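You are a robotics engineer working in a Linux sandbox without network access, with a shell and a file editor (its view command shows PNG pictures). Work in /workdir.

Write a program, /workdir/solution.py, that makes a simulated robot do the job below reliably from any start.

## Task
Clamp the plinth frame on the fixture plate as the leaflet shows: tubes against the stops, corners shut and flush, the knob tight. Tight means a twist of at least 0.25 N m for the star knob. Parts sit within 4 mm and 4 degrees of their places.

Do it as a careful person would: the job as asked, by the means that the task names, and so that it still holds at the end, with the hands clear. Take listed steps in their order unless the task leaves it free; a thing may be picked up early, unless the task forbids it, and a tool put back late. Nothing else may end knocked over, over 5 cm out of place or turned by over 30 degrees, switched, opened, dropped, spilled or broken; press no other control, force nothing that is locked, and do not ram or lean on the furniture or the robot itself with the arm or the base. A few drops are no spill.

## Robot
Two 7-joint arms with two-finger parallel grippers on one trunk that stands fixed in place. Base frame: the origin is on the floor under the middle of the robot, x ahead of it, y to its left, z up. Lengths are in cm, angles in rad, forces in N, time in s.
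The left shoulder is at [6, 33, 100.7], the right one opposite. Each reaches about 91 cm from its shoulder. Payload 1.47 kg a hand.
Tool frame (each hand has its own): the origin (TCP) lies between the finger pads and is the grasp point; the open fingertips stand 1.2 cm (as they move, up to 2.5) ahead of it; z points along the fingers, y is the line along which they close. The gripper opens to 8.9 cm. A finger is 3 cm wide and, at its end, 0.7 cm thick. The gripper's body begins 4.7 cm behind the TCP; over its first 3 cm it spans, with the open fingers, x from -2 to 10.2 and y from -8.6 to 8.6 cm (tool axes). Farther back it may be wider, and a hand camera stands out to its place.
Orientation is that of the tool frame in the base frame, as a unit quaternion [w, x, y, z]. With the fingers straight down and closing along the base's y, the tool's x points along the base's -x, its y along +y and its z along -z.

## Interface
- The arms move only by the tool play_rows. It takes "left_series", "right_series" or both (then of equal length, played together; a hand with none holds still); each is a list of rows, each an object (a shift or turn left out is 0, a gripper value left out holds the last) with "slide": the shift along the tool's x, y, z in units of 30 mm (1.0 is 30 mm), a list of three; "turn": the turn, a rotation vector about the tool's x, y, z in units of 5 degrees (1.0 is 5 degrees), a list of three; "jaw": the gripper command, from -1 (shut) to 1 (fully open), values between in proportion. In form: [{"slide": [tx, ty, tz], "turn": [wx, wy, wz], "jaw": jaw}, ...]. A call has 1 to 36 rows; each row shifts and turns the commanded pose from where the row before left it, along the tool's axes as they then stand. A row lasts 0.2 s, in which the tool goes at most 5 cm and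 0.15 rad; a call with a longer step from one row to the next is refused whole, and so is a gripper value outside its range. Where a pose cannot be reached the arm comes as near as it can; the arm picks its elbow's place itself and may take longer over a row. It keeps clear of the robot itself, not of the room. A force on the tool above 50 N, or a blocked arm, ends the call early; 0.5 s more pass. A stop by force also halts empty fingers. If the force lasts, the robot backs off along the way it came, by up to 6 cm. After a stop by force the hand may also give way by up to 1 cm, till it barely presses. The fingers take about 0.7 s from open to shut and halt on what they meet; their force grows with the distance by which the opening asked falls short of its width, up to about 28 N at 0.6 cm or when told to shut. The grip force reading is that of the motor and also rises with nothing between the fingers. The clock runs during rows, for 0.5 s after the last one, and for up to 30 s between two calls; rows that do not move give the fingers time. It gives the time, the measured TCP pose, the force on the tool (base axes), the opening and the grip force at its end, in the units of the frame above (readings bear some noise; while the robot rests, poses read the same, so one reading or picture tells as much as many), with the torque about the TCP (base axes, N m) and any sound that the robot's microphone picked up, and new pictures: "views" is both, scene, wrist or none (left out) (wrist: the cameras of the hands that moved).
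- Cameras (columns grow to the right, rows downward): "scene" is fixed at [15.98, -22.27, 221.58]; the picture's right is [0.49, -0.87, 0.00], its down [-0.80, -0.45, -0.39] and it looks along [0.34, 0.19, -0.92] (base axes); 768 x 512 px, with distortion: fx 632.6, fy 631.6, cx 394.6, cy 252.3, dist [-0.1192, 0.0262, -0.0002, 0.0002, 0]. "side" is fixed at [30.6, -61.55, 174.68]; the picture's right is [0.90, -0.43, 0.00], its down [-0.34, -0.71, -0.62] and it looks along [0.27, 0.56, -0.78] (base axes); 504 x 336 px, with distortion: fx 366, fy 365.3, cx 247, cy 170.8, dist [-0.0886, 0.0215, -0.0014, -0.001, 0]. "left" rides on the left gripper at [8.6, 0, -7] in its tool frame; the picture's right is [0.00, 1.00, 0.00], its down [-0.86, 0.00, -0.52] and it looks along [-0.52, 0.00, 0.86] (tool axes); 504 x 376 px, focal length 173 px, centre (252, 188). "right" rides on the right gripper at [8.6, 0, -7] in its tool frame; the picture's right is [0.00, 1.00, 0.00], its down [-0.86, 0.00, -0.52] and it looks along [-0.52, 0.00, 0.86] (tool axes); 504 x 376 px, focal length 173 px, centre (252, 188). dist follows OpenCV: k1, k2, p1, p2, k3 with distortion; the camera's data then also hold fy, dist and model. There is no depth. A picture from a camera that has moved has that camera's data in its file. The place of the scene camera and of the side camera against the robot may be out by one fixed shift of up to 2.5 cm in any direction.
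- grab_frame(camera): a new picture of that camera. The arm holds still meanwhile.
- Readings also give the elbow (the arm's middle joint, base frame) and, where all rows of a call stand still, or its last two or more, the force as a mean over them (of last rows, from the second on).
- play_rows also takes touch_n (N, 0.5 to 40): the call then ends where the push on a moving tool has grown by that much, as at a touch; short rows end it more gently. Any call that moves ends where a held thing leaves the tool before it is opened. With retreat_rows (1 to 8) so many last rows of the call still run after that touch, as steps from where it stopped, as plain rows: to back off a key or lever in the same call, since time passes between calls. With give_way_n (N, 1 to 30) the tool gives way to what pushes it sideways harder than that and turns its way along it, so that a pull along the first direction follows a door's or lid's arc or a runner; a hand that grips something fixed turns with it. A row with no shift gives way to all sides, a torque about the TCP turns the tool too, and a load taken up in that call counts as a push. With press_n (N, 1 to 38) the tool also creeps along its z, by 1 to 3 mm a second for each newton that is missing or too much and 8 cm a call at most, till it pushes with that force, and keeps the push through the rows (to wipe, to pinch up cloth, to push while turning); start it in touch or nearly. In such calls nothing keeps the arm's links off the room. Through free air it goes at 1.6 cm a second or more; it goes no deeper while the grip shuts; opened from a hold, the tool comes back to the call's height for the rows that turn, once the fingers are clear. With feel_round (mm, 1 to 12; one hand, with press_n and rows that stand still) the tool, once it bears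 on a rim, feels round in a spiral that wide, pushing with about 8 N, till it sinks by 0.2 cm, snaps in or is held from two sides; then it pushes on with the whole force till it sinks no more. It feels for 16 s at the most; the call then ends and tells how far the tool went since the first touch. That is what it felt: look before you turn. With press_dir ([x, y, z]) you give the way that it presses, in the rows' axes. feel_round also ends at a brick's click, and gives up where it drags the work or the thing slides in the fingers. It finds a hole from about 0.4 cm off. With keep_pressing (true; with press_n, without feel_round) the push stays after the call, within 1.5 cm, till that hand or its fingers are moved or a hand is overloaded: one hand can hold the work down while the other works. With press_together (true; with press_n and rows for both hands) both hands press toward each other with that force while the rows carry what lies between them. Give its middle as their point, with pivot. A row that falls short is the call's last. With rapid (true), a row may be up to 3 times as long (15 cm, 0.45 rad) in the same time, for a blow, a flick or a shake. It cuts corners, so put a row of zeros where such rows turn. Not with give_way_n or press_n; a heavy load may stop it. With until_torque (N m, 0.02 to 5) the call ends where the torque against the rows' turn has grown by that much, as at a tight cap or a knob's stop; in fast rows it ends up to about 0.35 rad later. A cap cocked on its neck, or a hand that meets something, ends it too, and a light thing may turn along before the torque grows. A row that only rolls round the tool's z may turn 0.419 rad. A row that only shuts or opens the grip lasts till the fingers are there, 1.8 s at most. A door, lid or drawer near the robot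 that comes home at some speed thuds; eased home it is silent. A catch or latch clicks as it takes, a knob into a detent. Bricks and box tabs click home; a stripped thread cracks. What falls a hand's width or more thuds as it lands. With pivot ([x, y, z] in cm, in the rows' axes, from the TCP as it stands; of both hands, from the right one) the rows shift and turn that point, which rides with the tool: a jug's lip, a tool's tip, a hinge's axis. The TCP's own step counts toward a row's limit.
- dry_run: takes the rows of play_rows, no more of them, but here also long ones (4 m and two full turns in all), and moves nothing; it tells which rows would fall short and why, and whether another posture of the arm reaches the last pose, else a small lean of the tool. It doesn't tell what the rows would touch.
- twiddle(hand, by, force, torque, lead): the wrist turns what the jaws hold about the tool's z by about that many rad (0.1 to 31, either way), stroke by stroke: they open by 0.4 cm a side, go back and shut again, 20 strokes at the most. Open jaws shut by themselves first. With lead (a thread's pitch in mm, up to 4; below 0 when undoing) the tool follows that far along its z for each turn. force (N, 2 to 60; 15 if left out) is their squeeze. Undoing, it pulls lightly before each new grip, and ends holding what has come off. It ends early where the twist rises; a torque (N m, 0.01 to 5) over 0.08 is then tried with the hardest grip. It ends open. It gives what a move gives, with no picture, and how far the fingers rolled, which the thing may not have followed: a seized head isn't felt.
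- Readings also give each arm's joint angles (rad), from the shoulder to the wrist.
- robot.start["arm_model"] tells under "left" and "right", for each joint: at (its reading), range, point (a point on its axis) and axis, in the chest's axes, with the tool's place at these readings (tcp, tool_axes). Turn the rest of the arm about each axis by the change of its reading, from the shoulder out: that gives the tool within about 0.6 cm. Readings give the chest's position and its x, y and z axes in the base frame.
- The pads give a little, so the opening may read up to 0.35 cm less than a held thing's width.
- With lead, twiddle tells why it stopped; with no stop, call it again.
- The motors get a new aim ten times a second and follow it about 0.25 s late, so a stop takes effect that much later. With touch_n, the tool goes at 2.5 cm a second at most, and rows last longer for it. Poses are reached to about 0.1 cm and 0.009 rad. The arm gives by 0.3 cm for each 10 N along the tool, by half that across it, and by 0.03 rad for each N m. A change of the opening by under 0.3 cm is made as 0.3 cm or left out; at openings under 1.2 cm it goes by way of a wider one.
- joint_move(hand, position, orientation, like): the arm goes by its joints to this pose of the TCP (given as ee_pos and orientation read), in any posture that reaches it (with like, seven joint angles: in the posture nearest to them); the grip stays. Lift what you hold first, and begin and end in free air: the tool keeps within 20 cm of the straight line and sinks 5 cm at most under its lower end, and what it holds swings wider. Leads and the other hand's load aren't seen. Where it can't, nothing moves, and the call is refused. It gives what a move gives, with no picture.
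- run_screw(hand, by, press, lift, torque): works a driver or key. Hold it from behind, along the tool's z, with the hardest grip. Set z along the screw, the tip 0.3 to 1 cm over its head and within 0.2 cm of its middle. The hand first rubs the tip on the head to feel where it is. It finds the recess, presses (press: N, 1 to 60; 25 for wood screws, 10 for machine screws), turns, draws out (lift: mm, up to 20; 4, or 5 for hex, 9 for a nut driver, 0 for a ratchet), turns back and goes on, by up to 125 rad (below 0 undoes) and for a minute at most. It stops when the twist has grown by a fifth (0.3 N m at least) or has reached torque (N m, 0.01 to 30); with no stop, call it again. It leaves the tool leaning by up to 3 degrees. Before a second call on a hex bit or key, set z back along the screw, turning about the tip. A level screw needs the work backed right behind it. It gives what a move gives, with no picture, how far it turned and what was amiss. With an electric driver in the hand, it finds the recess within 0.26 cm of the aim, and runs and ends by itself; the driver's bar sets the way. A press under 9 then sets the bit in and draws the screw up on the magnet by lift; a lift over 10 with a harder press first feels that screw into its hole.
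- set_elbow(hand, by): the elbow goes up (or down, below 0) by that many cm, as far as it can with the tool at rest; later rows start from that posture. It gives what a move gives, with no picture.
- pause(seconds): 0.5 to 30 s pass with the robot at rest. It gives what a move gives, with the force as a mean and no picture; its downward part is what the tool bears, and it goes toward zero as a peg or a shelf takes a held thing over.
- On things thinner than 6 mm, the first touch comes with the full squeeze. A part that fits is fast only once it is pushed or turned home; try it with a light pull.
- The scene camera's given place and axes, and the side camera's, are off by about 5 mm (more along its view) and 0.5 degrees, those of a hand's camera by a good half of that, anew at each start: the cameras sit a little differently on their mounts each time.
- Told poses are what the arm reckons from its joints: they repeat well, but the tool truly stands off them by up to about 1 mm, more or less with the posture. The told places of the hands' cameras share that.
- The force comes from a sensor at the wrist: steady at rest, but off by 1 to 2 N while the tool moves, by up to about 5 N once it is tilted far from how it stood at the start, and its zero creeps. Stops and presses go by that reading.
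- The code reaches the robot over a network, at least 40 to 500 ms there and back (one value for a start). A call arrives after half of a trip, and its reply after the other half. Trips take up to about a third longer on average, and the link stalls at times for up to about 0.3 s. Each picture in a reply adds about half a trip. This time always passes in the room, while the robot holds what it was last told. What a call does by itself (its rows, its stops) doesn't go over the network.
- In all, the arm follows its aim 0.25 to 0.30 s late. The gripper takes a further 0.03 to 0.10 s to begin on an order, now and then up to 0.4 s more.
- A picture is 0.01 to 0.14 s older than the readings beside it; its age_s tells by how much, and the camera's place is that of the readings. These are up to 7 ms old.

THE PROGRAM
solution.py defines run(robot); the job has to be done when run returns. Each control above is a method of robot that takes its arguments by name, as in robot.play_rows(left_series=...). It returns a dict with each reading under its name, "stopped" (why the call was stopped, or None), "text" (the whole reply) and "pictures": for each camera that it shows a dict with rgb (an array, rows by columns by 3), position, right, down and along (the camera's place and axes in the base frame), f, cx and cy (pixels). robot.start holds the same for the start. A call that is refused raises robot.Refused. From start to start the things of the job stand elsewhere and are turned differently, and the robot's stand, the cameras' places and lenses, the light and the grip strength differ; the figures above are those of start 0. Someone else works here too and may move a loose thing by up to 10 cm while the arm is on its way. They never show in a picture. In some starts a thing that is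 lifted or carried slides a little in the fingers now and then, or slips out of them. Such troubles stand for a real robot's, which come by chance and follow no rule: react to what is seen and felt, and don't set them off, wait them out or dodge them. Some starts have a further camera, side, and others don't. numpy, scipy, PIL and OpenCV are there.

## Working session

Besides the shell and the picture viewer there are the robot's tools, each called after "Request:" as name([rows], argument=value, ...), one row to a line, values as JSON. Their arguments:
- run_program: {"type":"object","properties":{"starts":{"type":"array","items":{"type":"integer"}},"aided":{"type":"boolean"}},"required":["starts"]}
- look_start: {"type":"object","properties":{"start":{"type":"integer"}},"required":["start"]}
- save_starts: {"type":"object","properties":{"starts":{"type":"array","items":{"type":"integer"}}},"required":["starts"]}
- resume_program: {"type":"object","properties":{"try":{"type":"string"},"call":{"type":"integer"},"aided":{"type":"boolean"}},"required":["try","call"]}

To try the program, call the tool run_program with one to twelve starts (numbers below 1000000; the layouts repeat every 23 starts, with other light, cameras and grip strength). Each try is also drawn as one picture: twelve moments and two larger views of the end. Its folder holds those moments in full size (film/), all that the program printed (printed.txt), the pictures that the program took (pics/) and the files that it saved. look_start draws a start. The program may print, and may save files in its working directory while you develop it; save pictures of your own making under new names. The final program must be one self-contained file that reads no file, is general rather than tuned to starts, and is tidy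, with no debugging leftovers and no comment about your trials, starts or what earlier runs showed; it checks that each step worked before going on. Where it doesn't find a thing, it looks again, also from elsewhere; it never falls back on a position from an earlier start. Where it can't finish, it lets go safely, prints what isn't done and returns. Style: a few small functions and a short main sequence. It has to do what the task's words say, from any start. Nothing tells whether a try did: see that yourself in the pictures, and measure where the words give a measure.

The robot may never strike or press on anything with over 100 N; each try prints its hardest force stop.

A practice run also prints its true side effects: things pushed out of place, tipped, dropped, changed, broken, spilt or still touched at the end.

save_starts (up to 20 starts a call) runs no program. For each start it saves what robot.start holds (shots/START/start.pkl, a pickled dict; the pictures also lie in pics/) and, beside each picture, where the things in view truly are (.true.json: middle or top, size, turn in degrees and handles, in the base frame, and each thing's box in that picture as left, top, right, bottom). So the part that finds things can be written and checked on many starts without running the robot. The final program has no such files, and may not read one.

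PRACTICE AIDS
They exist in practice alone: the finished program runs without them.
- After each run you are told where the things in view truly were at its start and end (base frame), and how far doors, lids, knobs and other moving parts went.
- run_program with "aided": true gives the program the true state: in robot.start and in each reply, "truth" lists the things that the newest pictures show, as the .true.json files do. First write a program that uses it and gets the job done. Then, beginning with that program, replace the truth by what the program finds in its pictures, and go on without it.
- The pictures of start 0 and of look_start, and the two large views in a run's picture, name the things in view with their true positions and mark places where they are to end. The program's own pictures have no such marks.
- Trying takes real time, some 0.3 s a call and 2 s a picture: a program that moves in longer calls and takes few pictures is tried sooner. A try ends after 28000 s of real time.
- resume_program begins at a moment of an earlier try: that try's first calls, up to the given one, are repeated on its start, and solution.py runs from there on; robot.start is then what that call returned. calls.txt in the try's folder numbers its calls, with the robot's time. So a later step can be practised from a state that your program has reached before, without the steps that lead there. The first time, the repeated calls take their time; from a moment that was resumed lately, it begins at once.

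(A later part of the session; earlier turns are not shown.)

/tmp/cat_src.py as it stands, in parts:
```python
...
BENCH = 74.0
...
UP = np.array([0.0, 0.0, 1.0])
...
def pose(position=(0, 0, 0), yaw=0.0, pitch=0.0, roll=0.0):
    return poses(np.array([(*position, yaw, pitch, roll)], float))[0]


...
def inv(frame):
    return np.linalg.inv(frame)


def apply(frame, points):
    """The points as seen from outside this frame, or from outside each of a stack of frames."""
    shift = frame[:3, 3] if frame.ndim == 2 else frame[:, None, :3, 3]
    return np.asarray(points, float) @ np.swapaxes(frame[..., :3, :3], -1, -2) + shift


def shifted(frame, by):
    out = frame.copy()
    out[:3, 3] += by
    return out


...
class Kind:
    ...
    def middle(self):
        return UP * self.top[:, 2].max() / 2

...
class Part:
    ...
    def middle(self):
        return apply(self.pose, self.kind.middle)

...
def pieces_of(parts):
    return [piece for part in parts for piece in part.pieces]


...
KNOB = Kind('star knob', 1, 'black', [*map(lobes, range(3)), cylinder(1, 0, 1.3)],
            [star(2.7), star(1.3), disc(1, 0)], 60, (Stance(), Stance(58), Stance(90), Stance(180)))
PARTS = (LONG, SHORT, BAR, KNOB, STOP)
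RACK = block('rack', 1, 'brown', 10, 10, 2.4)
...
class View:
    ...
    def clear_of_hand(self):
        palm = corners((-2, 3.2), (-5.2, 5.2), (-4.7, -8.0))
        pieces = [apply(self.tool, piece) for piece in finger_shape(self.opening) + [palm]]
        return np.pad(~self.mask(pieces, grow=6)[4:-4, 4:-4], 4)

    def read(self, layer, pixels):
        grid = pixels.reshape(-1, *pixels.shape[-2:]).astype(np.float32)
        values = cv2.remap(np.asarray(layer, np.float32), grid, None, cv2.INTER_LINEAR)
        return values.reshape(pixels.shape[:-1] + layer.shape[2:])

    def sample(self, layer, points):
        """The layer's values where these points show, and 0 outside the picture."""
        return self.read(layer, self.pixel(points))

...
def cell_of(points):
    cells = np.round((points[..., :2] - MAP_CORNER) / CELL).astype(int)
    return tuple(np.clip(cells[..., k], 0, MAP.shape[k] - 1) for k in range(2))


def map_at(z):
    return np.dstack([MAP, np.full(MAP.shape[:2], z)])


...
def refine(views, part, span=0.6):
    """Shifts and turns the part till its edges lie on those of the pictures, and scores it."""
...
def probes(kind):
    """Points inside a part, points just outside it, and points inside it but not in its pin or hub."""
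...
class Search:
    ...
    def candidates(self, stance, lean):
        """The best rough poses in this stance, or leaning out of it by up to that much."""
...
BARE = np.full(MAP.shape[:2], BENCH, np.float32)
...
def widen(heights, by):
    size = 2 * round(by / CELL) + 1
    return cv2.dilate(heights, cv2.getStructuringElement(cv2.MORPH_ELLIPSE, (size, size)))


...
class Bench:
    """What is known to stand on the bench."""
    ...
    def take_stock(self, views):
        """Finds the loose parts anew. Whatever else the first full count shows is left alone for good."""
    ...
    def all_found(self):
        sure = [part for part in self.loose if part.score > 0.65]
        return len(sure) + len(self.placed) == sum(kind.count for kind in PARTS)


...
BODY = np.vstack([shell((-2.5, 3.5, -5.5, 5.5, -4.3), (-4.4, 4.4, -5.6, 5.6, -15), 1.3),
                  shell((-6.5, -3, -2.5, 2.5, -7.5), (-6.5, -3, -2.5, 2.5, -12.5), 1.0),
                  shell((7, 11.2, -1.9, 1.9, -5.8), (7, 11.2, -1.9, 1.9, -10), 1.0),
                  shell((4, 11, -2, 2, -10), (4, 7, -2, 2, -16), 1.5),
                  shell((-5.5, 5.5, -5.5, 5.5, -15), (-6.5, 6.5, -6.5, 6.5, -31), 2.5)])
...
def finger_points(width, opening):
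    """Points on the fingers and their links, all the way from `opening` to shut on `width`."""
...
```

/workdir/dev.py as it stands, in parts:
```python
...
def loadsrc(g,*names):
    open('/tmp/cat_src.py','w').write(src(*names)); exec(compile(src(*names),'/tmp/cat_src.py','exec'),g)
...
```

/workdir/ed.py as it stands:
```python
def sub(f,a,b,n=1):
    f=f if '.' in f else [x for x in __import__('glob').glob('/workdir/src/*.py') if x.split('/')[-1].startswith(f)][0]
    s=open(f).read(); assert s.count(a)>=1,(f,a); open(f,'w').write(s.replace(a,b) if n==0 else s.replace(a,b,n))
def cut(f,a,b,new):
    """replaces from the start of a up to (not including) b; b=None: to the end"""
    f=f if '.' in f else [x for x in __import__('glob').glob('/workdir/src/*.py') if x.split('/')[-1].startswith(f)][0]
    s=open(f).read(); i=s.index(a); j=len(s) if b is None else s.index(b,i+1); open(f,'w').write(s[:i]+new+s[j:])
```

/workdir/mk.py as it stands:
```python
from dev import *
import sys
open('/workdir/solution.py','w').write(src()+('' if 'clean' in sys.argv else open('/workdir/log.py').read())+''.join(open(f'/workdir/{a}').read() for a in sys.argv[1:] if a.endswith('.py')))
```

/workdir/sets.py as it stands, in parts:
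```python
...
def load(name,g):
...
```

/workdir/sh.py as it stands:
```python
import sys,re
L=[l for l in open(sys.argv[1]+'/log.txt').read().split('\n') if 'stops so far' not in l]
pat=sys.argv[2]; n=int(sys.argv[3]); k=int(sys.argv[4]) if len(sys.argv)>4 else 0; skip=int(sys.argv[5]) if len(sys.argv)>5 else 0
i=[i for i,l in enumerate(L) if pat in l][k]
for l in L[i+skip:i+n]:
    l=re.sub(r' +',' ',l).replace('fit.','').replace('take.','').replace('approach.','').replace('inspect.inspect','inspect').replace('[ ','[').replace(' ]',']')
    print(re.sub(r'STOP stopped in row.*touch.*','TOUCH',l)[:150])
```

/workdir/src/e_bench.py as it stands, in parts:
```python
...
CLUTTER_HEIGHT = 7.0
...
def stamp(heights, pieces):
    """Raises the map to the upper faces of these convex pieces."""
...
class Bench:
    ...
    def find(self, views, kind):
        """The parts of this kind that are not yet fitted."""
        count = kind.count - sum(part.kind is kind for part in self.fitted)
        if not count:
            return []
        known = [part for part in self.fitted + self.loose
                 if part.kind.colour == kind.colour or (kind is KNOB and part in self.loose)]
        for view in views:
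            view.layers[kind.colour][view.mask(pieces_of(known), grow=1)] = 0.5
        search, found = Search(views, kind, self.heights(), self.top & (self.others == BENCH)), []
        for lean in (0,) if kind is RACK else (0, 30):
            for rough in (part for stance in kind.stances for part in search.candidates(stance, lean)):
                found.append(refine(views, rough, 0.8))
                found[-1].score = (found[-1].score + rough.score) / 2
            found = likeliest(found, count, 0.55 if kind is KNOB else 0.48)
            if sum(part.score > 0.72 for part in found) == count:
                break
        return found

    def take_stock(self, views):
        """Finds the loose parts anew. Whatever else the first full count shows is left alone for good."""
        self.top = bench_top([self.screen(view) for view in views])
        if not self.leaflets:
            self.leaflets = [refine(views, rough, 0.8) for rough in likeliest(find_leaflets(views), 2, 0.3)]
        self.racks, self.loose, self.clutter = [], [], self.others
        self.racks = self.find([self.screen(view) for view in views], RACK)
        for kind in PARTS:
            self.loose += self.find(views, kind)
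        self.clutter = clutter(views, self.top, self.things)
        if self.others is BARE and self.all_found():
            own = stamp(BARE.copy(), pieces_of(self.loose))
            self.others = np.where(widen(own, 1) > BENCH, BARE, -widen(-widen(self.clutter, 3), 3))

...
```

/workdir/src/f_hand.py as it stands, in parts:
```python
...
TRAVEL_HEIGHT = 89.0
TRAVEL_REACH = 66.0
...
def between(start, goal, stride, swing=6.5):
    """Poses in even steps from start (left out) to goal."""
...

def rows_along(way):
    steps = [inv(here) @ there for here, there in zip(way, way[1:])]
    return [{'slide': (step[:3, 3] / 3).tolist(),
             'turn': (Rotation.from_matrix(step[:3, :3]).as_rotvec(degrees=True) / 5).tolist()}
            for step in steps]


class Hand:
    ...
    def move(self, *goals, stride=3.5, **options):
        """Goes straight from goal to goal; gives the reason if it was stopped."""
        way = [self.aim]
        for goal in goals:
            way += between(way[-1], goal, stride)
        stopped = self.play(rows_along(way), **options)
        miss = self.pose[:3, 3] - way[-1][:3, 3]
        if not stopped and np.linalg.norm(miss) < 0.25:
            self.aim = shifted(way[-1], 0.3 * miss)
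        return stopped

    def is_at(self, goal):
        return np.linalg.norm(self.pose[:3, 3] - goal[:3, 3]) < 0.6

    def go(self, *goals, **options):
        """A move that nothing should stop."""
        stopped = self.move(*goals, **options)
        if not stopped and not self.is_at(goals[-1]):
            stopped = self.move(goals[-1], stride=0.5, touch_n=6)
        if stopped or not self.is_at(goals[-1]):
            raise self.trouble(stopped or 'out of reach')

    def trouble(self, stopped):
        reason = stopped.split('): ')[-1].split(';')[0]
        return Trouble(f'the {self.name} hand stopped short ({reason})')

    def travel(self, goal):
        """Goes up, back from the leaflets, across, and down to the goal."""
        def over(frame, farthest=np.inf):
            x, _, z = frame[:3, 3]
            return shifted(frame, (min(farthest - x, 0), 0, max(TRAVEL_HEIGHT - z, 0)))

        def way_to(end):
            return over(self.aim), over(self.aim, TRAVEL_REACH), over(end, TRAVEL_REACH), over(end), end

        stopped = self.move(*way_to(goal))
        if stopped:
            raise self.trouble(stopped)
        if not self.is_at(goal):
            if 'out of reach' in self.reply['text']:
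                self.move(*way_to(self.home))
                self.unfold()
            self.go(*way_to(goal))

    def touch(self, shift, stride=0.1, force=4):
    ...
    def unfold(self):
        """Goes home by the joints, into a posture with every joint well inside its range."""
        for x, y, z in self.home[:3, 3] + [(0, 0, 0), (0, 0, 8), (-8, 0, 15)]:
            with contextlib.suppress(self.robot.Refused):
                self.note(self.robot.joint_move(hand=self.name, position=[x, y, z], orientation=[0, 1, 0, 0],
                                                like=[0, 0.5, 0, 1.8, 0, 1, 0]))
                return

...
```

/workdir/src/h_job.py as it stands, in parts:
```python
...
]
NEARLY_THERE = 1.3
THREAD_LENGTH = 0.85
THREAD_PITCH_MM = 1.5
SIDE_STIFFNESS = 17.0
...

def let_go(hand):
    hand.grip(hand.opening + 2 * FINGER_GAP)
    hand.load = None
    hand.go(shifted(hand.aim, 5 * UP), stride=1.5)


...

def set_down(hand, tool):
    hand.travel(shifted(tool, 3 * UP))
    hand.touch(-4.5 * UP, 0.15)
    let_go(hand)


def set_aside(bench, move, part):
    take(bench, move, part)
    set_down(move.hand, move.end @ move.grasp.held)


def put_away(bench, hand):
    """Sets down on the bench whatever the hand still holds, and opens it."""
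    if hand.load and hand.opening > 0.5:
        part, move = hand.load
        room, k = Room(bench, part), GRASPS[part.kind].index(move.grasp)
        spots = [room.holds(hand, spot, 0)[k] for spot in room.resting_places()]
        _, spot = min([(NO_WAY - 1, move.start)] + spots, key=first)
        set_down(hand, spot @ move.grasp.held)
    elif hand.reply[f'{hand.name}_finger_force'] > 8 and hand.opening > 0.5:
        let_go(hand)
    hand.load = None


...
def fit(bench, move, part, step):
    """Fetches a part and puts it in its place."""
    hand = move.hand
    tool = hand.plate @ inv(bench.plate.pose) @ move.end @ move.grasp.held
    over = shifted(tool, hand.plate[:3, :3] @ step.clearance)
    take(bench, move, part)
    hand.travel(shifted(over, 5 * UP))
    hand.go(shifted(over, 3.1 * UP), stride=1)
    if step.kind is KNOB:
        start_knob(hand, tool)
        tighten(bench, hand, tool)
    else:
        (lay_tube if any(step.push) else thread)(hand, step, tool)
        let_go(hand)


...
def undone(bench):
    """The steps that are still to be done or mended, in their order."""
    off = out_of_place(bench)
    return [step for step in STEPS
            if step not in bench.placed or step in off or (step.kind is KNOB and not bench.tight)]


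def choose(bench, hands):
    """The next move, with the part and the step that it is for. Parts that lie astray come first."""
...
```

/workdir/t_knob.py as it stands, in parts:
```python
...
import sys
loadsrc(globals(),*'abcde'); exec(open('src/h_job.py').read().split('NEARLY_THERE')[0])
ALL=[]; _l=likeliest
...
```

```bash
cd /workdir && export OMP_NUM_THREADS=1 OPENBLAS_NUM_THREADS=1; sed -n '5p;30p;104p' runs/030_start119/log.txt | cut -c300-; sed -n 6,20p runs/030_start119/log.txt | cut -c1-200
cat > x_oth2.py <<'E'
from sets import *
loadsrc(globals(),*'abcde')
name=sys.argv[1]
views,T,plate=load(name,globals())
b=Bench(plate); b.take_stock(views)
print(b.all_found(), b.others is BARE, [(p.kind.name,p.pose[:3,3].round(1).tolist(),round(p.score,2)) for p in b.loose])
pts=map_at(BENCH+1); tot=0; w=1e-6
for v in views:
    s=(v.sample(v.clear_of_hand(),pts))*(20/np.linalg.norm(pts-v.place,axis=-1))**6; tot=tot+v.sample(v.rgb,pts)*s[...,None]; w=w+s
im=np.uint8(tot/w[...,None]); im=np.ascontiguousarray(im)
o=-widen(-widen(b.clutter,3),3)
for m,c in ((o>BENCH,(255,0,0)),(b.others>BENCH,(0,255,0))):
    cs,_=cv2.findContours(np.uint8(m),cv2.RETR_LIST,cv2.CHAIN_APPROX_NONE); cv2.drawContours(im,cs,-1,c,1)
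cv2.imwrite('v/c.png',cv2.resize(im[::-1,::-1,::-1],None,fx=2,fy=2))
E
python3 x_oth2.py I030/119
```

```text
  74. ] 0.73 | locating stop [ 73.6 -26.5  75.2] 0.83 | locating stop [ 85.2 -21.5  74. ] 0.80 | locating stop [ 69.2 -15.6  74.4] 0.78 | locating stop [ 69.3 -21.2  74.4] 0.78
  74. ] 0.73 | locating stop [ 73.6 -26.7  75.2] 0.84 | locating stop [45.4  2.9 74. ] 0.79 | locating stop [ 85.1 -21.8  74. ] 0.79 | locating stop [ 69.2 -15.7  74.4] 0.78
  74. ] 0.76 | locating stop [68.4 50.4 79. ] 0.64
== fit locating stop back right stop cost 0.6 right at [ 68.9 -21.2  79.5] [12. 10. -0.] w2.5
  [106] r fit.take.approach.grip [ 56.09 -41.96  97.02] [ 0.1  0.5 -0. ] F[ 0.  -0.6  0.4] w3.69
  [109] r fit.take.approach.travel [ 68.5  -21.36  86.58] [12.6 10.2  0. ] F[ 0.  -0.4  1.2] w3.69
  SEEN sight locating stop score 0.97 moved 0.15 err [ 0.13 -0.    0.  ] 0.0 tilt 0
  [111] r fit.take.approach.go [ 68.94 -21.36  82.74] [12.6 10.2  0. ] F[ 0.1 -0.1  0.6] w3.69
  SEEN sight locating stop score 0.98 moved 0.10 err [0.22 0.03 0.  ] 0.0 tilt 0
  [113] r fit.take.pick_up [ 68.98 -21.41  79.55] [12.6 10.2  0. ] F[ 0.4 -0.2  0.5] w3.69
  [120] r fit.take.pick_up.grip [ 68.97 -21.41  79.55] [12.6 10.2  0. ] F[ 0.1 -0.2  0.6] w2.47
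  [121] r fit.take.go [ 68.93 -21.39  82.49] [12.6 10.   0. ] F[ 0.  -0.7 -1.4] w2.47
  [124] r fit.travel [68.6   3.37 86.01] [30.2 10.3 -0.2] F[ 0.1 -0.8 -0.2] w2.47
  [125] r fit.go [68.56  3.34 83.89] [30.1 10.2 -0. ] F[ 0.2 -0.6 -0.9] w2.47
  [127] r fit.thread.touch [68.64  3.37 83.47] [30.1 10.2 -0. ] F[ 0.4 -0.3  0.8] w2.47 STOP touch
  [143] r fit.thread [68.73  2.11 83.3 ] [30.6 11.  -0.3] F[ 0.4 -0.7  7.2] w2.47
      TEXT ['the right tool went since the first touch: [0.14, -1.26, -0.18]']
Looking again, since the back right stop did not go home.Traceback (most recent call last):
  File "/workdir/x_oth2.py", line 3, in <module>
    name=sys.argv[1]
         ^^^
NameError: name 'sys' is not defined. Did you forget to import 'sys'?
```

```bash
cd /workdir && export OMP_NUM_THREADS=1 OPENBLAS_NUM_THREADS=1; sed -i '1i import sys' x_oth2.py; python3 x_oth2.py I030/119
```

```text
True False [('long tube', [66.7, 37.8, 74.0], np.float64(0.8)), ('long tube', [56.1, 28.9, 74.0], np.float64(0.77)), ('short tube', [65.2, 44.8, 74.0], np.float64(0.82)), ('short tube', [84.5, 45.2, 74.0], np.float64(0.81)), ('clamp bar', [53.2, -16.6, 74.0], np.float64(0.81)), ('star knob', [61.5, -12.7, 74.0], np.float64(0.73)), ('locating stop', [73.6, -26.5, 75.2], np.float64(0.83)), ('locating stop', [85.2, -21.5, 74.0], np.float64(0.8)), ('locating stop', [69.2, -15.6, 74.4], np.float64(0.78)), ('locating stop', [69.3, -21.2, 74.4], np.float64(0.78))]
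```

View /workdir/v/c.png

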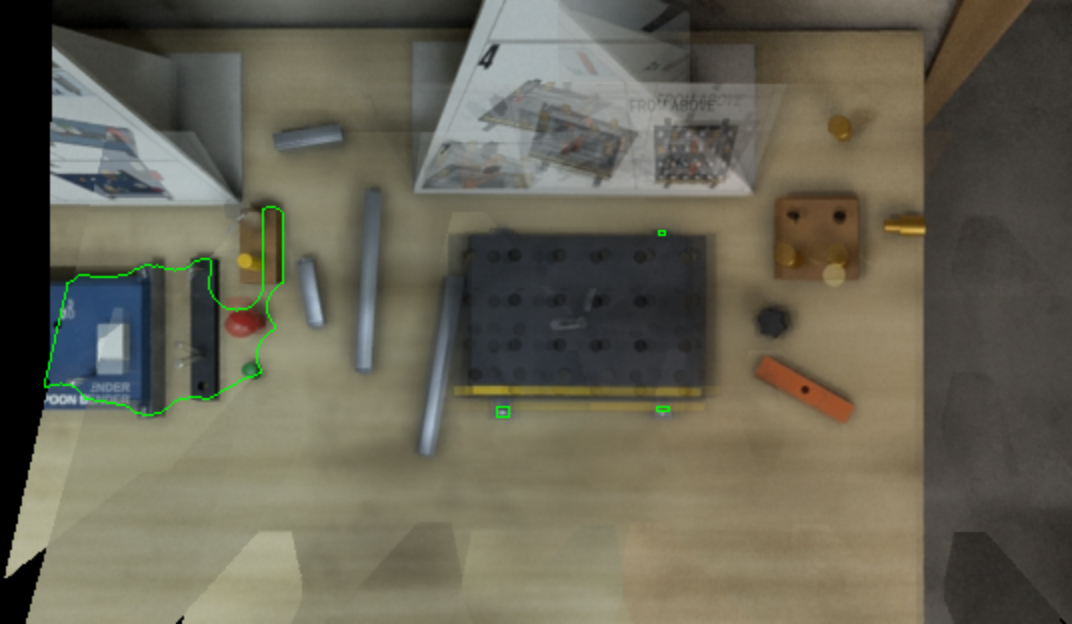

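```bash
cd /workdir && cat ed.py && cp -r src src_v5 && python3 - <<'E'
from ed import *
sub('src/f_hand.py','''def rows_along(way):''','''def way_through(start, goals, stride=3.5):
    way = [start]
    for goal in goals:
        way += between(way[-1], goal, stride)
    return way


def rows_along(way):''')
sub('src/f_hand.py','''        way = [self.aim]
        for goal in goals:
            way += between(way[-1], goal, stride)
        stopped = self.play''','''        way = way_through(self.aim, goals, stride)
        stopped = self.play''')
sub('src/f_hand.py','''    def travel(self, goal):
        """Goes up, back from the leaflets, across, and down to the goal."""
        def over(frame, farthest=np.inf):
            x, _, z = frame[:3, 3]
            return shifted(frame, (min(farthest - x, 0), 0, max(TRAVEL_HEIGHT - z, 0)))

        def way_to(end):
            return over(self.aim), over(self.aim, TRAVEL_REACH), over(end, TRAVEL_REACH), over(end), end

        stopped = self.move(*way_to(goal))
        if stopped:
            raise self.trouble(stopped)
        if not self.is_at(goal):
            if 'out of reach' in self.reply['text']:
                self.move(*way_to(self.home))
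                self.unfold()
            self.go(*way_to(goal))
''','''    def route(self, goal):
        """Up, back from the leaflets, across, and forward till over the goal."""
        def over(frame, farthest=np.inf):
            x, _, z = frame[:3, 3]
            return shifted(frame, (min(farthest - x, 0), 0, max(TRAVEL_HEIGHT - z, 0)))

        return over(self.aim), over(self.aim, TRAVEL_REACH), over(goal, TRAVEL_REACH), over(goal)

    def travel(self, goal, route=None):
        """Goes to a distant goal; if the arm's posture keeps it from there, then by way of home."""
        stopped = self.move(*(route or self.route(goal)), goal)
        if stopped:
            raise self.trouble(stopped)
        if not self.is_at(goal):
            if 'out of reach' in self.reply['text']:
                self.move(*self.route(self.home), self.home)
                self.unfold()
            self.go(*self.route(goal), goal)
''')
sub('src/h_job.py','''def let_go(hand):''','''def carry(bench, hand, goal):
    """Takes the load to the goal, only as high as it needs to clear what stands on the way."""
    part, move = hand.load
    load = apply(inv(move.grasp.held), probes(part.kind)[1])
    start, *goals = hand.route(goal)
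    way = way_through(start, goals)
    points = apply(np.array(way), np.vstack([BODY, finger_points(move.grasp.width, move.grasp.width), load]))
    heights = widen(np.maximum(bench.heights(), BARE + CLUTTER_HEIGHT * (bench.others > BENCH)), 2)
    spare = (points[..., 2] - heights[cell_of(points)]).min(axis=1) - HEADROOM
    spare = np.clip(ndimage.minimum_filter1d(spare, 3), 0, start[2, 3] - hand.aim[2, 3])
    hand.travel(goal, [shifted(frame, -sink * UP) for frame, sink in zip(way, np.minimum.accumulate(spare))])


def let_go(hand):''')
sub('src/h_job.py','''def set_down(hand, tool):
    hand.travel(shifted(tool, 3 * UP))''','''def set_down(bench, hand, tool):
    carry(bench, hand, shifted(tool, 3 * UP))''')
sub('src/h_job.py','set_down(move.hand, move.end','set_down(bench, move.hand, move.end')
sub('src/h_job.py','set_down(hand, spot','set_down(bench, hand, spot')
sub('src/h_job.py','''    hand.travel(shifted(over, 5 * UP))''','''    carry(bench, hand, shifted(over, 5 * UP))''')
sub('src/h_job.py','''NEARLY_THERE = 1.3
''','''NEARLY_THERE = 1.3
HEADROOM = 1.6
''')
sub('src/e_bench.py','-widen(-widen(self.clutter, 3), 3)','-widen(-widen(self.clutter, 6), 6)')
E
cat par.sh; cat t_plan.py | head -40
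```

```text
def sub(f,a,b,n=1):
    f=f if '.' in f else [x for x in __import__('glob').glob('/workdir/src/*.py') if x.split('/')[-1].startswith(f)][0]
    s=open(f).read(); assert s.count(a)>=1,(f,a); open(f,'w').write(s.replace(a,b) if n==0 else s.replace(a,b,n))
def cut(f,a,b,new):
    """replaces from the start of a up to (not including) b; b=None: to the end"""
    f=f if '.' in f else [x for x in __import__('glob').glob('/workdir/src/*.py') if x.split('/')[-1].startswith(f)][0]
    s=open(f).read(); i=s.index(a); j=len(s) if b is None else s.index(b,i+1); open(f,'w').write(s[:i]+new+s[j:])
#!/bin/bash
# par.sh script WHICH : runs script on all scenes in two halves
cd /workdir; export OMP_NUM_THREADS=1 OPENBLAS_NUM_THREADS=1
python3 -c "
from sets import *
n=names('$2'); print(' '.join(n[0::2])); print(' '.join(n[1::2]))" > /tmp/halves.txt
python3 $1 $(sed -n 1p /tmp/halves.txt) > /tmp/a.txt 2>&1 &
python3 $1 $(sed -n 2p /tmp/halves.txt) > /tmp/b.txt 2>&1
wait
"""plans the whole job on saved detections, assuming that each move works"""
from dev import *
import sys
loadsrc(globals())
K={k.name:k for k in PARTS+(RACK,LEAFLET)}
class H:
    def __init__(s,n): s.name=n; s.side=1 if n=='left' else -1
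hands=[H('left'),H('right')]
def load(name):
    D=pickle.load(open('v/det/'+name.replace('/','_')+'.pkl','rb')); b=Bench(D['plate']); P=lambda p:Part(K[p[0]],p[1],p[2])
    b.leaflets=[P(p) for p in D['fix'] if p[0]=='leaflet']; b.racks=[P(p) for p in D['fix'] if p[0]=='rack']; b.loose=[P(p) for p in D['loose']]; b.clutter=D['clutter']; b.top=D['top']
    b.placed={STEPS[i]:Part(STEPS[i].kind,p) for i,p in D['placed']}
    return b
def desc(c):
    a,e=c.start@c.grasp.pose,c.end@c.grasp.held
    return '%s w%.1f %s t%.0f>%.0f'%(c.hand.name[0],c.grasp.width,np.round(a[:3,3]).astype(int).tolist(),angles_of(a)[1],angles_of(e)[1])
def sim(name,b):
    t0=time.time(); line=[]
    for it in range(26):
        if not undone(b): break
        try: c,p,st=choose(b,hands)
        except Trouble as t: line.append(str(t)); break
        if c.cost>=NO_WAY: line.append(f'NO WAY {p.kind.name} {p.middle.round(1)} up{p.pose[2,2]:.1f}'); break
        mend=st in b.placed
        if c.cost>6.5 or not c.final or mend: line.append(f"{'MEND' if mend else 'fit' if c.final else 'STAGE' if c.grasp.width else 'DRAG'} {p.kind.name[:3]} up{p.pose[2,2]:.1f} c{c.cost:.0f} {desc(c)}".replace(', ',','))
        if c.final:
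            if not mend: b.loose.remove(p)
            b.placed[st]=Part(st.kind,st.place); b.tight=st.kind is KNOB
        elif c.grasp.width: p.pose=[s for s in Room(b,p).resting_places() if np.linalg.norm(apply(s,p.kind.middle)-apply(c.end,p.kind.middle))<0.1 and abs(s[:3,2]-c.end[:3,2]).max()<0.01][0]
        else: p.pose=min(Room(b,p).slides(),key=lambda s:np.linalg.norm(s[0]-(c.end-c.start)[:3,3]))[1]
    else: line.append('ENDLESS')
    print(name,'%.0fs'%(time.time()-t0),' | '.join(line),flush=True)
if __name__=='__main__':
    import os
    for n in sys.argv[1:]:
        if os.path.exists('v/det/'+n.replace('/','_')+'.pkl'): sim(n,load(n))
```

```bash
cd /workdir && export OMP_NUM_THREADS=1 OPENBLAS_NUM_THREADS=1; cat > t_carry.py <<'E'
from t_plan import *
import t_plan
class FH(Hand):
    def __init__(s,n): s.name=n; s.side=1 if n=='left' else -1
    def travel(s,goal,route=None):
        part,move=s.load
        pts=[np.vstack(Part(part.kind,f@inv(move.grasp.held)).pieces) for f in route]
        print(f'{part.kind.name[:8]:8} {s.aim[:2,3].round()}',' '.join(f'{p[:,2].min()-74:.0f}' for p in pts))
hands=[FH('left'),FH('right')]
for name in sys.argv[1:]:
    b=load(name); b.others=-widen(-widen(b.clutter,6),6); print(name)
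    for it in range(14):
        if not undone(b): break
        c,p,st=choose(b,hands)
        if not c.final: break
        h=c.hand; h.aim=shifted(c.start@c.grasp.pose,3*UP); h.load=p,c; b.loose.remove(p)
        carry(b,h,shifted(c.end@c.grasp.held,5*UP))
        b.placed[st]=Part(st.kind,st.place); b.tight=st.kind is KNOB
E
python3 t_carry.py L4 L0 L9
cat > t_extra.py <<'E'
import sys
from sets import *
loadsrc(globals(),*'abcde')
for name in sys.argv[1:]:
    r=load(name,globals())
    if r is None: continue
    views,T,plate=r
    b=Bench(plate); b.take_stock(views); ok=b.all_found(); true=list(b.loose)
    views,T,plate=load(name,globals())
    for k in PARTS: object.__setattr__(k,'count',k.count+1)
    b.take_stock(views)
    for k in PARTS: object.__setattr__(k,'count',k.count-1)
    print(name,ok,[(p.kind.name,p.middle.round().tolist(),round(float(p.score),2)) for p in b.loose if all(np.linalg.norm(p.middle-q.middle)>1.5 for q in true)],flush=True)
E
(./par.sh t_extra.py L > /dev/null 2>&1 &) ; sleep 420; cat /tmp/a.txt /tmp/b.txt
```

```text
L4
locating [ 69. -16.] 5 5 5 7 7 7 7 7 7
locating [ 84. -22.] 3 5 5 8 8 8 8 8 8 8 8 8 10 10 10 10 10 10 10 10
locating [ 68. -22.] 5 5 5 5 6 7 7 9 9 10 10 10 10 10 10 10
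locating [ 73. -32.] 3 3 3 4 4 4 5 5 5 5 4 4 4 4 4 4 4 5 5 5 5 5 5 5 5 5 5 5 5 5 6 6 6 7 7 7 7 7
long tub [66. 38.] 3 7 7 7 7 7 9 9 9 10 10 10 10 10 10 10 10
L0
locating [ 66. -28.] 5 5 5 5 5 6 6 6 6 7 7
locating [ 71. -23.] 5 5 5 5 5 6 7 9 9 9 9 9 9 9 9
locating [ 83. -29.] 3 3 5 5 5 5 5 5 5 6 6 7 9 9 10 10 10 10 10 10 10
locating [ 61. -12.] 6 6 6 6 6 6 6 6 6 6 6 6 6
long tub [59. 35.] 4 4 4 6 6 9 9 9 9 9 9 9 9 9 9 9 9
short tu [55. 40.] 9 9 9 9 9 9 9 9 9 9 9
L9
locating [ 67. -23.] 5 5 5 6 6 6 6 7 7
locating [ 68. -28.] 5 5 5 5 5 6 6 9 9 9 9 9 9 9 9
locating [ 72. -11.] 6 6 6 6 9 9 9 9 9 9 9 9 9 9 9 9
locating [ 89. -21.] 10 10 10 10 10 10 10 10 10 10 10 10 10
long tub [61. 31.] 4 4 4 6 9 9 9 9 9 9 9 9 9 9 9 9 9
short tu [58. 36.] 9 9 9 9 9 9 9 9 9 9 9 9 9 9 9 9 9 9
L0 True [('short tube', [67.0, 34.0, 75.0], 0.53)]
L2 True [('short tube', [66.0, 74.0, 77.0], 0.51)]
L4 True [('short tube', [49.0, 30.0, 75.0], 0.52), ('locating stop', [55.0, 50.0, 77.0], 0.51)]
L6 True [('short tube', [57.0, 31.0, 75.0], 0.52)]
L8 True [('short tube', [51.0, 31.0, 75.0], 0.54)]
L1 True [('short tube', [72.0, 33.0, 75.0], 0.53)]
L3 True [('short tube', [73.0, 31.0, 75.0], 0.51)]
L5 True [('short tube', [57.0, 31.0, 75.0], 0.53)]
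L7 True [('short tube', [74.0, 32.0, 75.0], 0.49)]
L9 True [('short tube', [66.0, 31.0, 75.0], 0.51)]
```

```bash
cd /workdir; cat /tmp/a.txt /tmp/b.txt | sort -V | sed 's/locating //g' | cut -c1-150; pgrep -fa t_extra | head -3
```

```text
L0 True [('short tube', [67.0, 34.0, 75.0], 0.53)]
L1 True [('short tube', [72.0, 33.0, 75.0], 0.53)]
L2 True [('short tube', [66.0, 74.0, 77.0], 0.51)]
L3 True [('short tube', [73.0, 31.0, 75.0], 0.51)]
L4 True [('short tube', [49.0, 30.0, 75.0], 0.52), ('stop', [55.0, 50.0, 77.0], 0.51)]
L5 True [('short tube', [57.0, 31.0, 75.0], 0.53)]
L6 True [('short tube', [57.0, 31.0, 75.0], 0.52)]
L7 True [('short tube', [74.0, 32.0, 75.0], 0.49)]
L8 True [('short tube', [51.0, 31.0, 75.0], 0.54)]
L9 True [('short tube', [66.0, 31.0, 75.0], 0.51)]
L10 False [('long tube', [58.0, 53.0, 75.0], 0.51), ('short tube', [42.0, 25.0, 77.0], 0.54), ('short tube', [54.0, 58.0, 77.0], 0.5), ('stop', [69.0,
L11 True [('short tube', [47.0, 23.0, 75.0], 0.52)]
L12 True [('short tube', [72.0, 32.0, 75.0], 0.54)]
L13 True [('short tube', [64.0, 33.0, 75.0], 0.52)]
L14 True [('short tube', [64.0, 31.0, 75.0], 0.52)]
L15 True [('short tube', [74.0, 32.0, 75.0], 0.54)]
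L16 True [('short tube', [66.0, 33.0, 75.0], 0.5)]
L17 False [('short tube', [52.0, 67.0, 75.0], 0.51), ('stop', [69.0, 46.0, 77.0], 0.68)]
L18 True [('short tube', [59.0, 32.0, 75.0], 0.49)]
L19 True [('short tube', [61.0, 33.0, 75.0], 0.52)]
L20 True [('short tube', [70.0, 31.0, 75.0], 0.5)]
L21 True [('short tube', [49.0, 27.0, 75.0], 0.53), ('clamp bar', [42.0, -4.0, 78.0], 0.51), ('stop', [60.0, -30.0, 79.0], 0.49)]
L22 True []
```

```bash
cd /workdir && python3 - <<'E'
import glob,re
for d in sorted(glob.glob('runs/02[5-9]_*')+glob.glob('runs/03*_*')):
    try: L=open(d+'/log.txt').read().split('\n')
    except: continue
    st=[]
    for l in L:
        if l.startswith('=='): break
        if l.startswith('STOCK'): st.append(l)
    if not st: continue
    m=[min((float(p.split()[-1]),p.split(' [')[0]) for p in s[6:].split(' | ') if not p.startswith(('leaflet','rack'))) for s in st]
    print(d[5:],m,end='; ')
E
```

```text
025_start14 [(0.77, 'clamp bar')]; 025_start16 [(0.76, 'locating stop')]; 025_start17 [(0.72, 'long tube')]; 025_start18 [(0.75, 'star knob')]; 025_start6 [(0.75, 'star knob')]; 025_start9 [(0.77, 'locating stop')]; 026_start19 [(0.74, 'star knob')]; 026_start20 [(0.79, 'locating stop')]; 026_start21 [(0.71, 'star knob')]; 026_start22 [(0.76, 'star knob')]; 026_start49 [(0.77, 'star knob')]; 026_start53 [(0.79, 'locating stop')]; 026_start61 [(0.79, 'short tube')]; 027_start100 [(0.76, 'locating stop')]; 027_start101 [(0.77, 'long tube')]; 027_start102 [(0.75, 'star knob')]; 027_start103 [(0.77, 'long tube')]; 027_start104 [(0.78, 'locating stop')]; 027_start105 [(0.8, 'locating stop')]; 027_start106 [(0.74, 'star knob')]; 027_start107 [(0.81, 'clamp bar')]; 028_start106 [(0.74, 'star knob')]; 029_start108 [(0.75, 'long tube')]; 029_start109 [(0.72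, 'long tube')]; 029_start110 [(0.76, 'star knob')]; 029_start111 [(0.73, 'star knob')]; 029_start112 [(0.79, 'locating stop')]; 029_start113 [(0.73, 'star knob')]; 029_start114 [(0.76, 'star knob')]; 029_start115 [(0.76, 'clamp bar')]; 030_start116 [(0.77, 'locating stop')]; 030_start117 [(0.8, 'clamp bar')]; 030_start118 [(0.76, 'star knob')]; 030_start119 [(0.73, 'star knob')]; 030_start120 [(0.73, 'locating stop')]; 030_start121 [(0.64, 'star knob'), (0.69, 'star knob')]; 030_start122 [(0.76, 'star knob')]; 
```

```bash
cd /workdir && export OMP_NUM_THREADS=1 OPENBLAS_NUM_THREADS=1; python3 - <<'E'
from ed import *
cut('src/h_job.py','def carry(','def let_go','''def carry(bench, hand, goal):
    """Takes the load to the goal, only as high as it needs to clear what stands on the way."""
    part, move = hand.load
    load = np.vstack([apply(inv(move.grasp.held), probes(part.kind)[1]),
                      finger_points(move.grasp.width, move.grasp.width)])
    heights = np.maximum(bench.heights(), BARE + CLUTTER_HEIGHT * (bench.others > BENCH))
    start, *goals = hand.route(goal)
    way, spare = np.array(way_through(start, goals)), start[2, 3] - hand.aim[2, 3]
    for points, gap in ((apply(way, BODY), 1), (apply(way, load), 2)):
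        spare = np.minimum(spare, np.min(points[..., 2] - widen(heights, gap)[cell_of(points)], 1) - HEADROOM)
    sinks = np.minimum.accumulate(ndimage.minimum_filter1d(spare, 3)).clip(0)
    hand.travel(goal, [shifted(frame, -sink * UP) for frame, sink in zip(way, sinks)])


''')
sub('src/e_bench.py','''        for lean in (0,) if kind is RACK else (0, 30):
            for rough in (part for stance in kind.stances for part in search.candidates(stance, lean)):
                found.append(refine(views, rough, 0.8))
                found[-1].score = (found[-1].score + rough.score) / 2
''','''        taken = stamp(BARE.copy(), pieces_of(known))
        for lean in (0,) if kind is RACK else (0, 30):
            for rough in (part for stance in kind.stances for part in search.candidates(stance, lean)):
                seen = refine(views, rough, 0.8)
                if seen.middle[2] > taken[cell_of(seen.middle)]:
                    found.append(Part(kind, seen.pose, (seen.score + rough.score) / 2))
''')
E
python3 t_carry.py L9 L14; python3 t_extra.py I030/119 I030/117 | cut -c1-200;  python3 sh.py runs/030_start120 "fingers missed" 1 0 -16
```

```text
L9
locating [ 67. -23.] 5 5 5 6 6 6 6 7 7
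locating [ 68. -28.] 5 5 5 5 5 6 6 9 9 9 9 9 9 9 9
locating [ 72. -11.] 6 6 6 6 9 9 9 9 9 9 9 9 9 9 9 9
locating [ 89. -21.] 4 4 4 5 5 5 5 5 5 6 6 6 6
long tub [61. 31.] 4 4 4 6 9 9 9 9 9 9 9 9 9 9 9 9 9
short tu [58. 36.] 9 9 9 9 9 9 9 9 9 9 9 9 9 9 9 9 9 9
L14
locating [ 72. -13.] 3 3 6 6 6 6 7 7
locating [ 74. -21.] 5 5 5 5 5 6 6 9 9 9 9 9 9 9 9
locating [ 66. -32.] 4 5 5 5 5 5 6 6 7 9 9 10 10 10 10 10 10 10
I030/119 True []
I030/117 True []
 [529] l go [78.8 35.11 80.14] [38.2 19.6 0.] F[0.5 0. -0.7] w2.01
 [534] l travel [58.64 -3.71 86.32] [0.2 19.9 -0.3] F[0.3 -0.3 -0.3] w2.01
 [536] l go [58.66 -3.69 84.46] [0.3 19.9 -0.3] F[0.2 -0.1 -0.1] w2.01
 [542] l lay_tube.touch [58.73 -3.74 81.14] [0.3 19.9 -0.3] F[0.4 -0.5 0.5] w2.01 STOP touch
 [543] l let_go.grip [58.73 -3.73 81.14] [0.3 19.9 -0.3] F[-0.1 0. 0.] w3.2
 [545] l let_go.go [58.68 -3.77 86.16] [0.2 19.8 -0.3] F[0.1 -0.2 0.1] w3.2
 [547] l inspect.travel [58.67 -3.74 89.04] [0.3 19.9 -0.3] F[0.2 -0.6 0.2] w3.2
 [548] l inspect.grip [58.66 -3.74 89.02] [0.3 19.9 -0.3] F[0. -0.4 0.2] w8.84
 ERRS 0.12/0.79 0.10/0.74 0.07/0.80 0.13/0.72 0.08/0.94 0.09/0.93 0.71/0.94
 INSPECT right tube score 0.94 error 0.71 off [-0.47 0.51] -0.2 | err [-0.07 -0.04 0.] -0.2 tilt 0
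== mend short tube right tube cost 0.1 right at [59.6 -3.3 80.8] [0. -0. -0.] w2.0
 [557] r mend.grip [55.93 -41.99 97.] [-0.1 -0.1 -0.] F[-0.5 0. -0.1] w3.43
 [561] r mend.travel [59.55 -3.47 84.21] [-0.1 -0.2 -0.1] F[-0.2 0.2 0.] w3.43
 [563] r mend.pick_up [59.57 -3.5 80.7] [-0.1 -0.1 -0.1] F[-0.3 -0.3 -0.2] w3.43
 [566] r mend.pick_up.grip [59.53 -3.48 80.68] [-0.1 -0.1 -0.1] F[-0.2 0. 0.] w0.0
 [567] r mend.pick_up.grip [59.53 -3.48 80.68] [-0.1 -0.1 -0.1] F[-0.3 0. 0.1] w3.2
Looking again, since the fingers missed the short tube.
```

```bash
cd /workdir && python3 sh.py runs/030_start120 "fingers missed" 30 0 1 | cut -c1-150; grep STOCK runs/030_start120/log.txt | tail -1 | cut -c1-400
```

```text
 [593] l survey.inspect.travel [40.83 9.51 93.5] [24.7 20.1 -0.2] F[0.2 -0.3 0.3] w8.84
 [594] l survey.inspect.grip [40.83 9.51 93.5] [24.7 20.1 -0.2] F[0.2 0. 0.2] w8.84
 LOWSCORE short tube 0.37
 LOWSCORE short tube 0.34
 ERRS 0.12/0.80 0.12/0.76 0.06/0.85 0.11/0.82 0.06/0.94 0.10/0.92
STOCK leaflet [76.1 5.4 74.] 0.75 | leaflet [76.1 70. 74.] 0.53 | rack [71.9 -23.5 74.] 0.73 | long tube [62.8 24.1 74.] 0.80 | short tube [60.9 3.5 7
== fit short tube right tube cost 0.6 right at [58.8 3.1 80.8] [13. -0. -0.] w2.0
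 [650] r grip [55.99 -42. 97.02] [-0.1 -0.2 -0.1] F[-0.3 0.2 -0.1] w3.2
 [654] r travel [58.82 2.99 87.94] [12.7 -0.2 -0.1] F[-0.3 0.2 0.1] w3.2
 SEEN sight short tube score 0.97 moved 0.10 err [0.03 0. 0.02] -0.1 tilt 0
 [656] r go [58.91 3.03 84.14] [12.7 -0.3 0.] F[-0.5 0. 0.2] w3.2
 SEEN sight short tube score 0.93 moved 0.05 err [0.01 0.05 0.02] -0.5 tilt 0
 [658] r pick_up [58.87 3.03 80.81] [12.7 -0.2 -0.1] F[-0.3 0.5 0.3] w3.2
 [661] r pick_up.grip [58.87 3.04 80.85] [12.7 -0.2 -0.1] F[-0.9 0.1 1.6] w2.01
 [662] r go [58.87 3.01 83.83] [12.7 -0.2 -0.1] F[-0.4 -0.1 -0.8] w2.01
 [664] r travel [58.72 -3.95 85.75] [-0.1 -0.2 -0.] F[-0.4 -0.2 -0.7] w2.01
 [666] r go [58.8 -3.84 83.9] [0. -0.1 0.] F[-0.7 -0.2 -0.5] w2.01
 [671] r lay_tube.touch [58.81 -3.86 80.85] [0. -0.2 0.] F[-0.4 -0.2 0.1] w2.01 STOP touch
 [673] r let_go.grip [58.8 -3.86 80.85] [0. -0.1 0.] F[-0.5 -0.1 -0.1] w3.2
 [674] r let_go.go [58.74 -3.85 85.83] [0. -0.2 0.] F[-0.4 -0.6 0.] w3.2
 [676] r inspect.travel [58.79 -3.84 89.02] [0. -0.1 0.] F[-0.5 0. 0.] w3.2
 [678] r inspect.grip [58.78 -3.85 89.01] [0. -0.2 0.] F[-0.5 0. 0.] w8.87
 ERRS 0.08/0.85 0.08/0.77 0.06/0.83 0.09/0.68 0.04/0.94 0.16/0.94 0.72/0.94
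 INSPECT right tube score 0.94 error 0.72 off [-0.55 0.45] -0.2 | err [-0.05 -0. 0.] -0.2 tilt 0
== mend short tube right tube cost 0.2 left at [59.5 -3.4 80.8] [0. -0. -0.] w2.0
 [690] l mend.grip [56.12 41.97 97.1] [-0.2 -0. 0.3] F[0.5 0.3 0.2] w3.43
 [695] l mend.travel [59.46 -3.35 84.25] [-0.2 -0. 0.3] F[0.4 0.3 0.] w3.43
 [698] l mend.pick_up [59.48 -3.29 80.74] [-0.2 -0. 0.3] F[0.4 0.4 0.1] w3.43
 [700] l mend.pick_up.grip [59.49 -3.3 80.79] [-0.2 0.1 0.2] F[0.7 0.1 0.1] w2.01
STOCK leaflet [76.1  5.4 74. ] 0.75 | leaflet [76.1 70.  74. ] 0.53 | rack [ 71.9 -23.5  74. ] 0.74 | long tube [63.  26.7 74. ] 0.80 | clamp bar [ 55.1 -25.9  74. ] 0.81 | star knob [ 45.3 -13.8  74. ] 0.79
```

```bash
cd /workdir && python3 mk.py && python3 -m pyflakes solution.py 2>/dev/null | head -5
```

```text
(no output)
```

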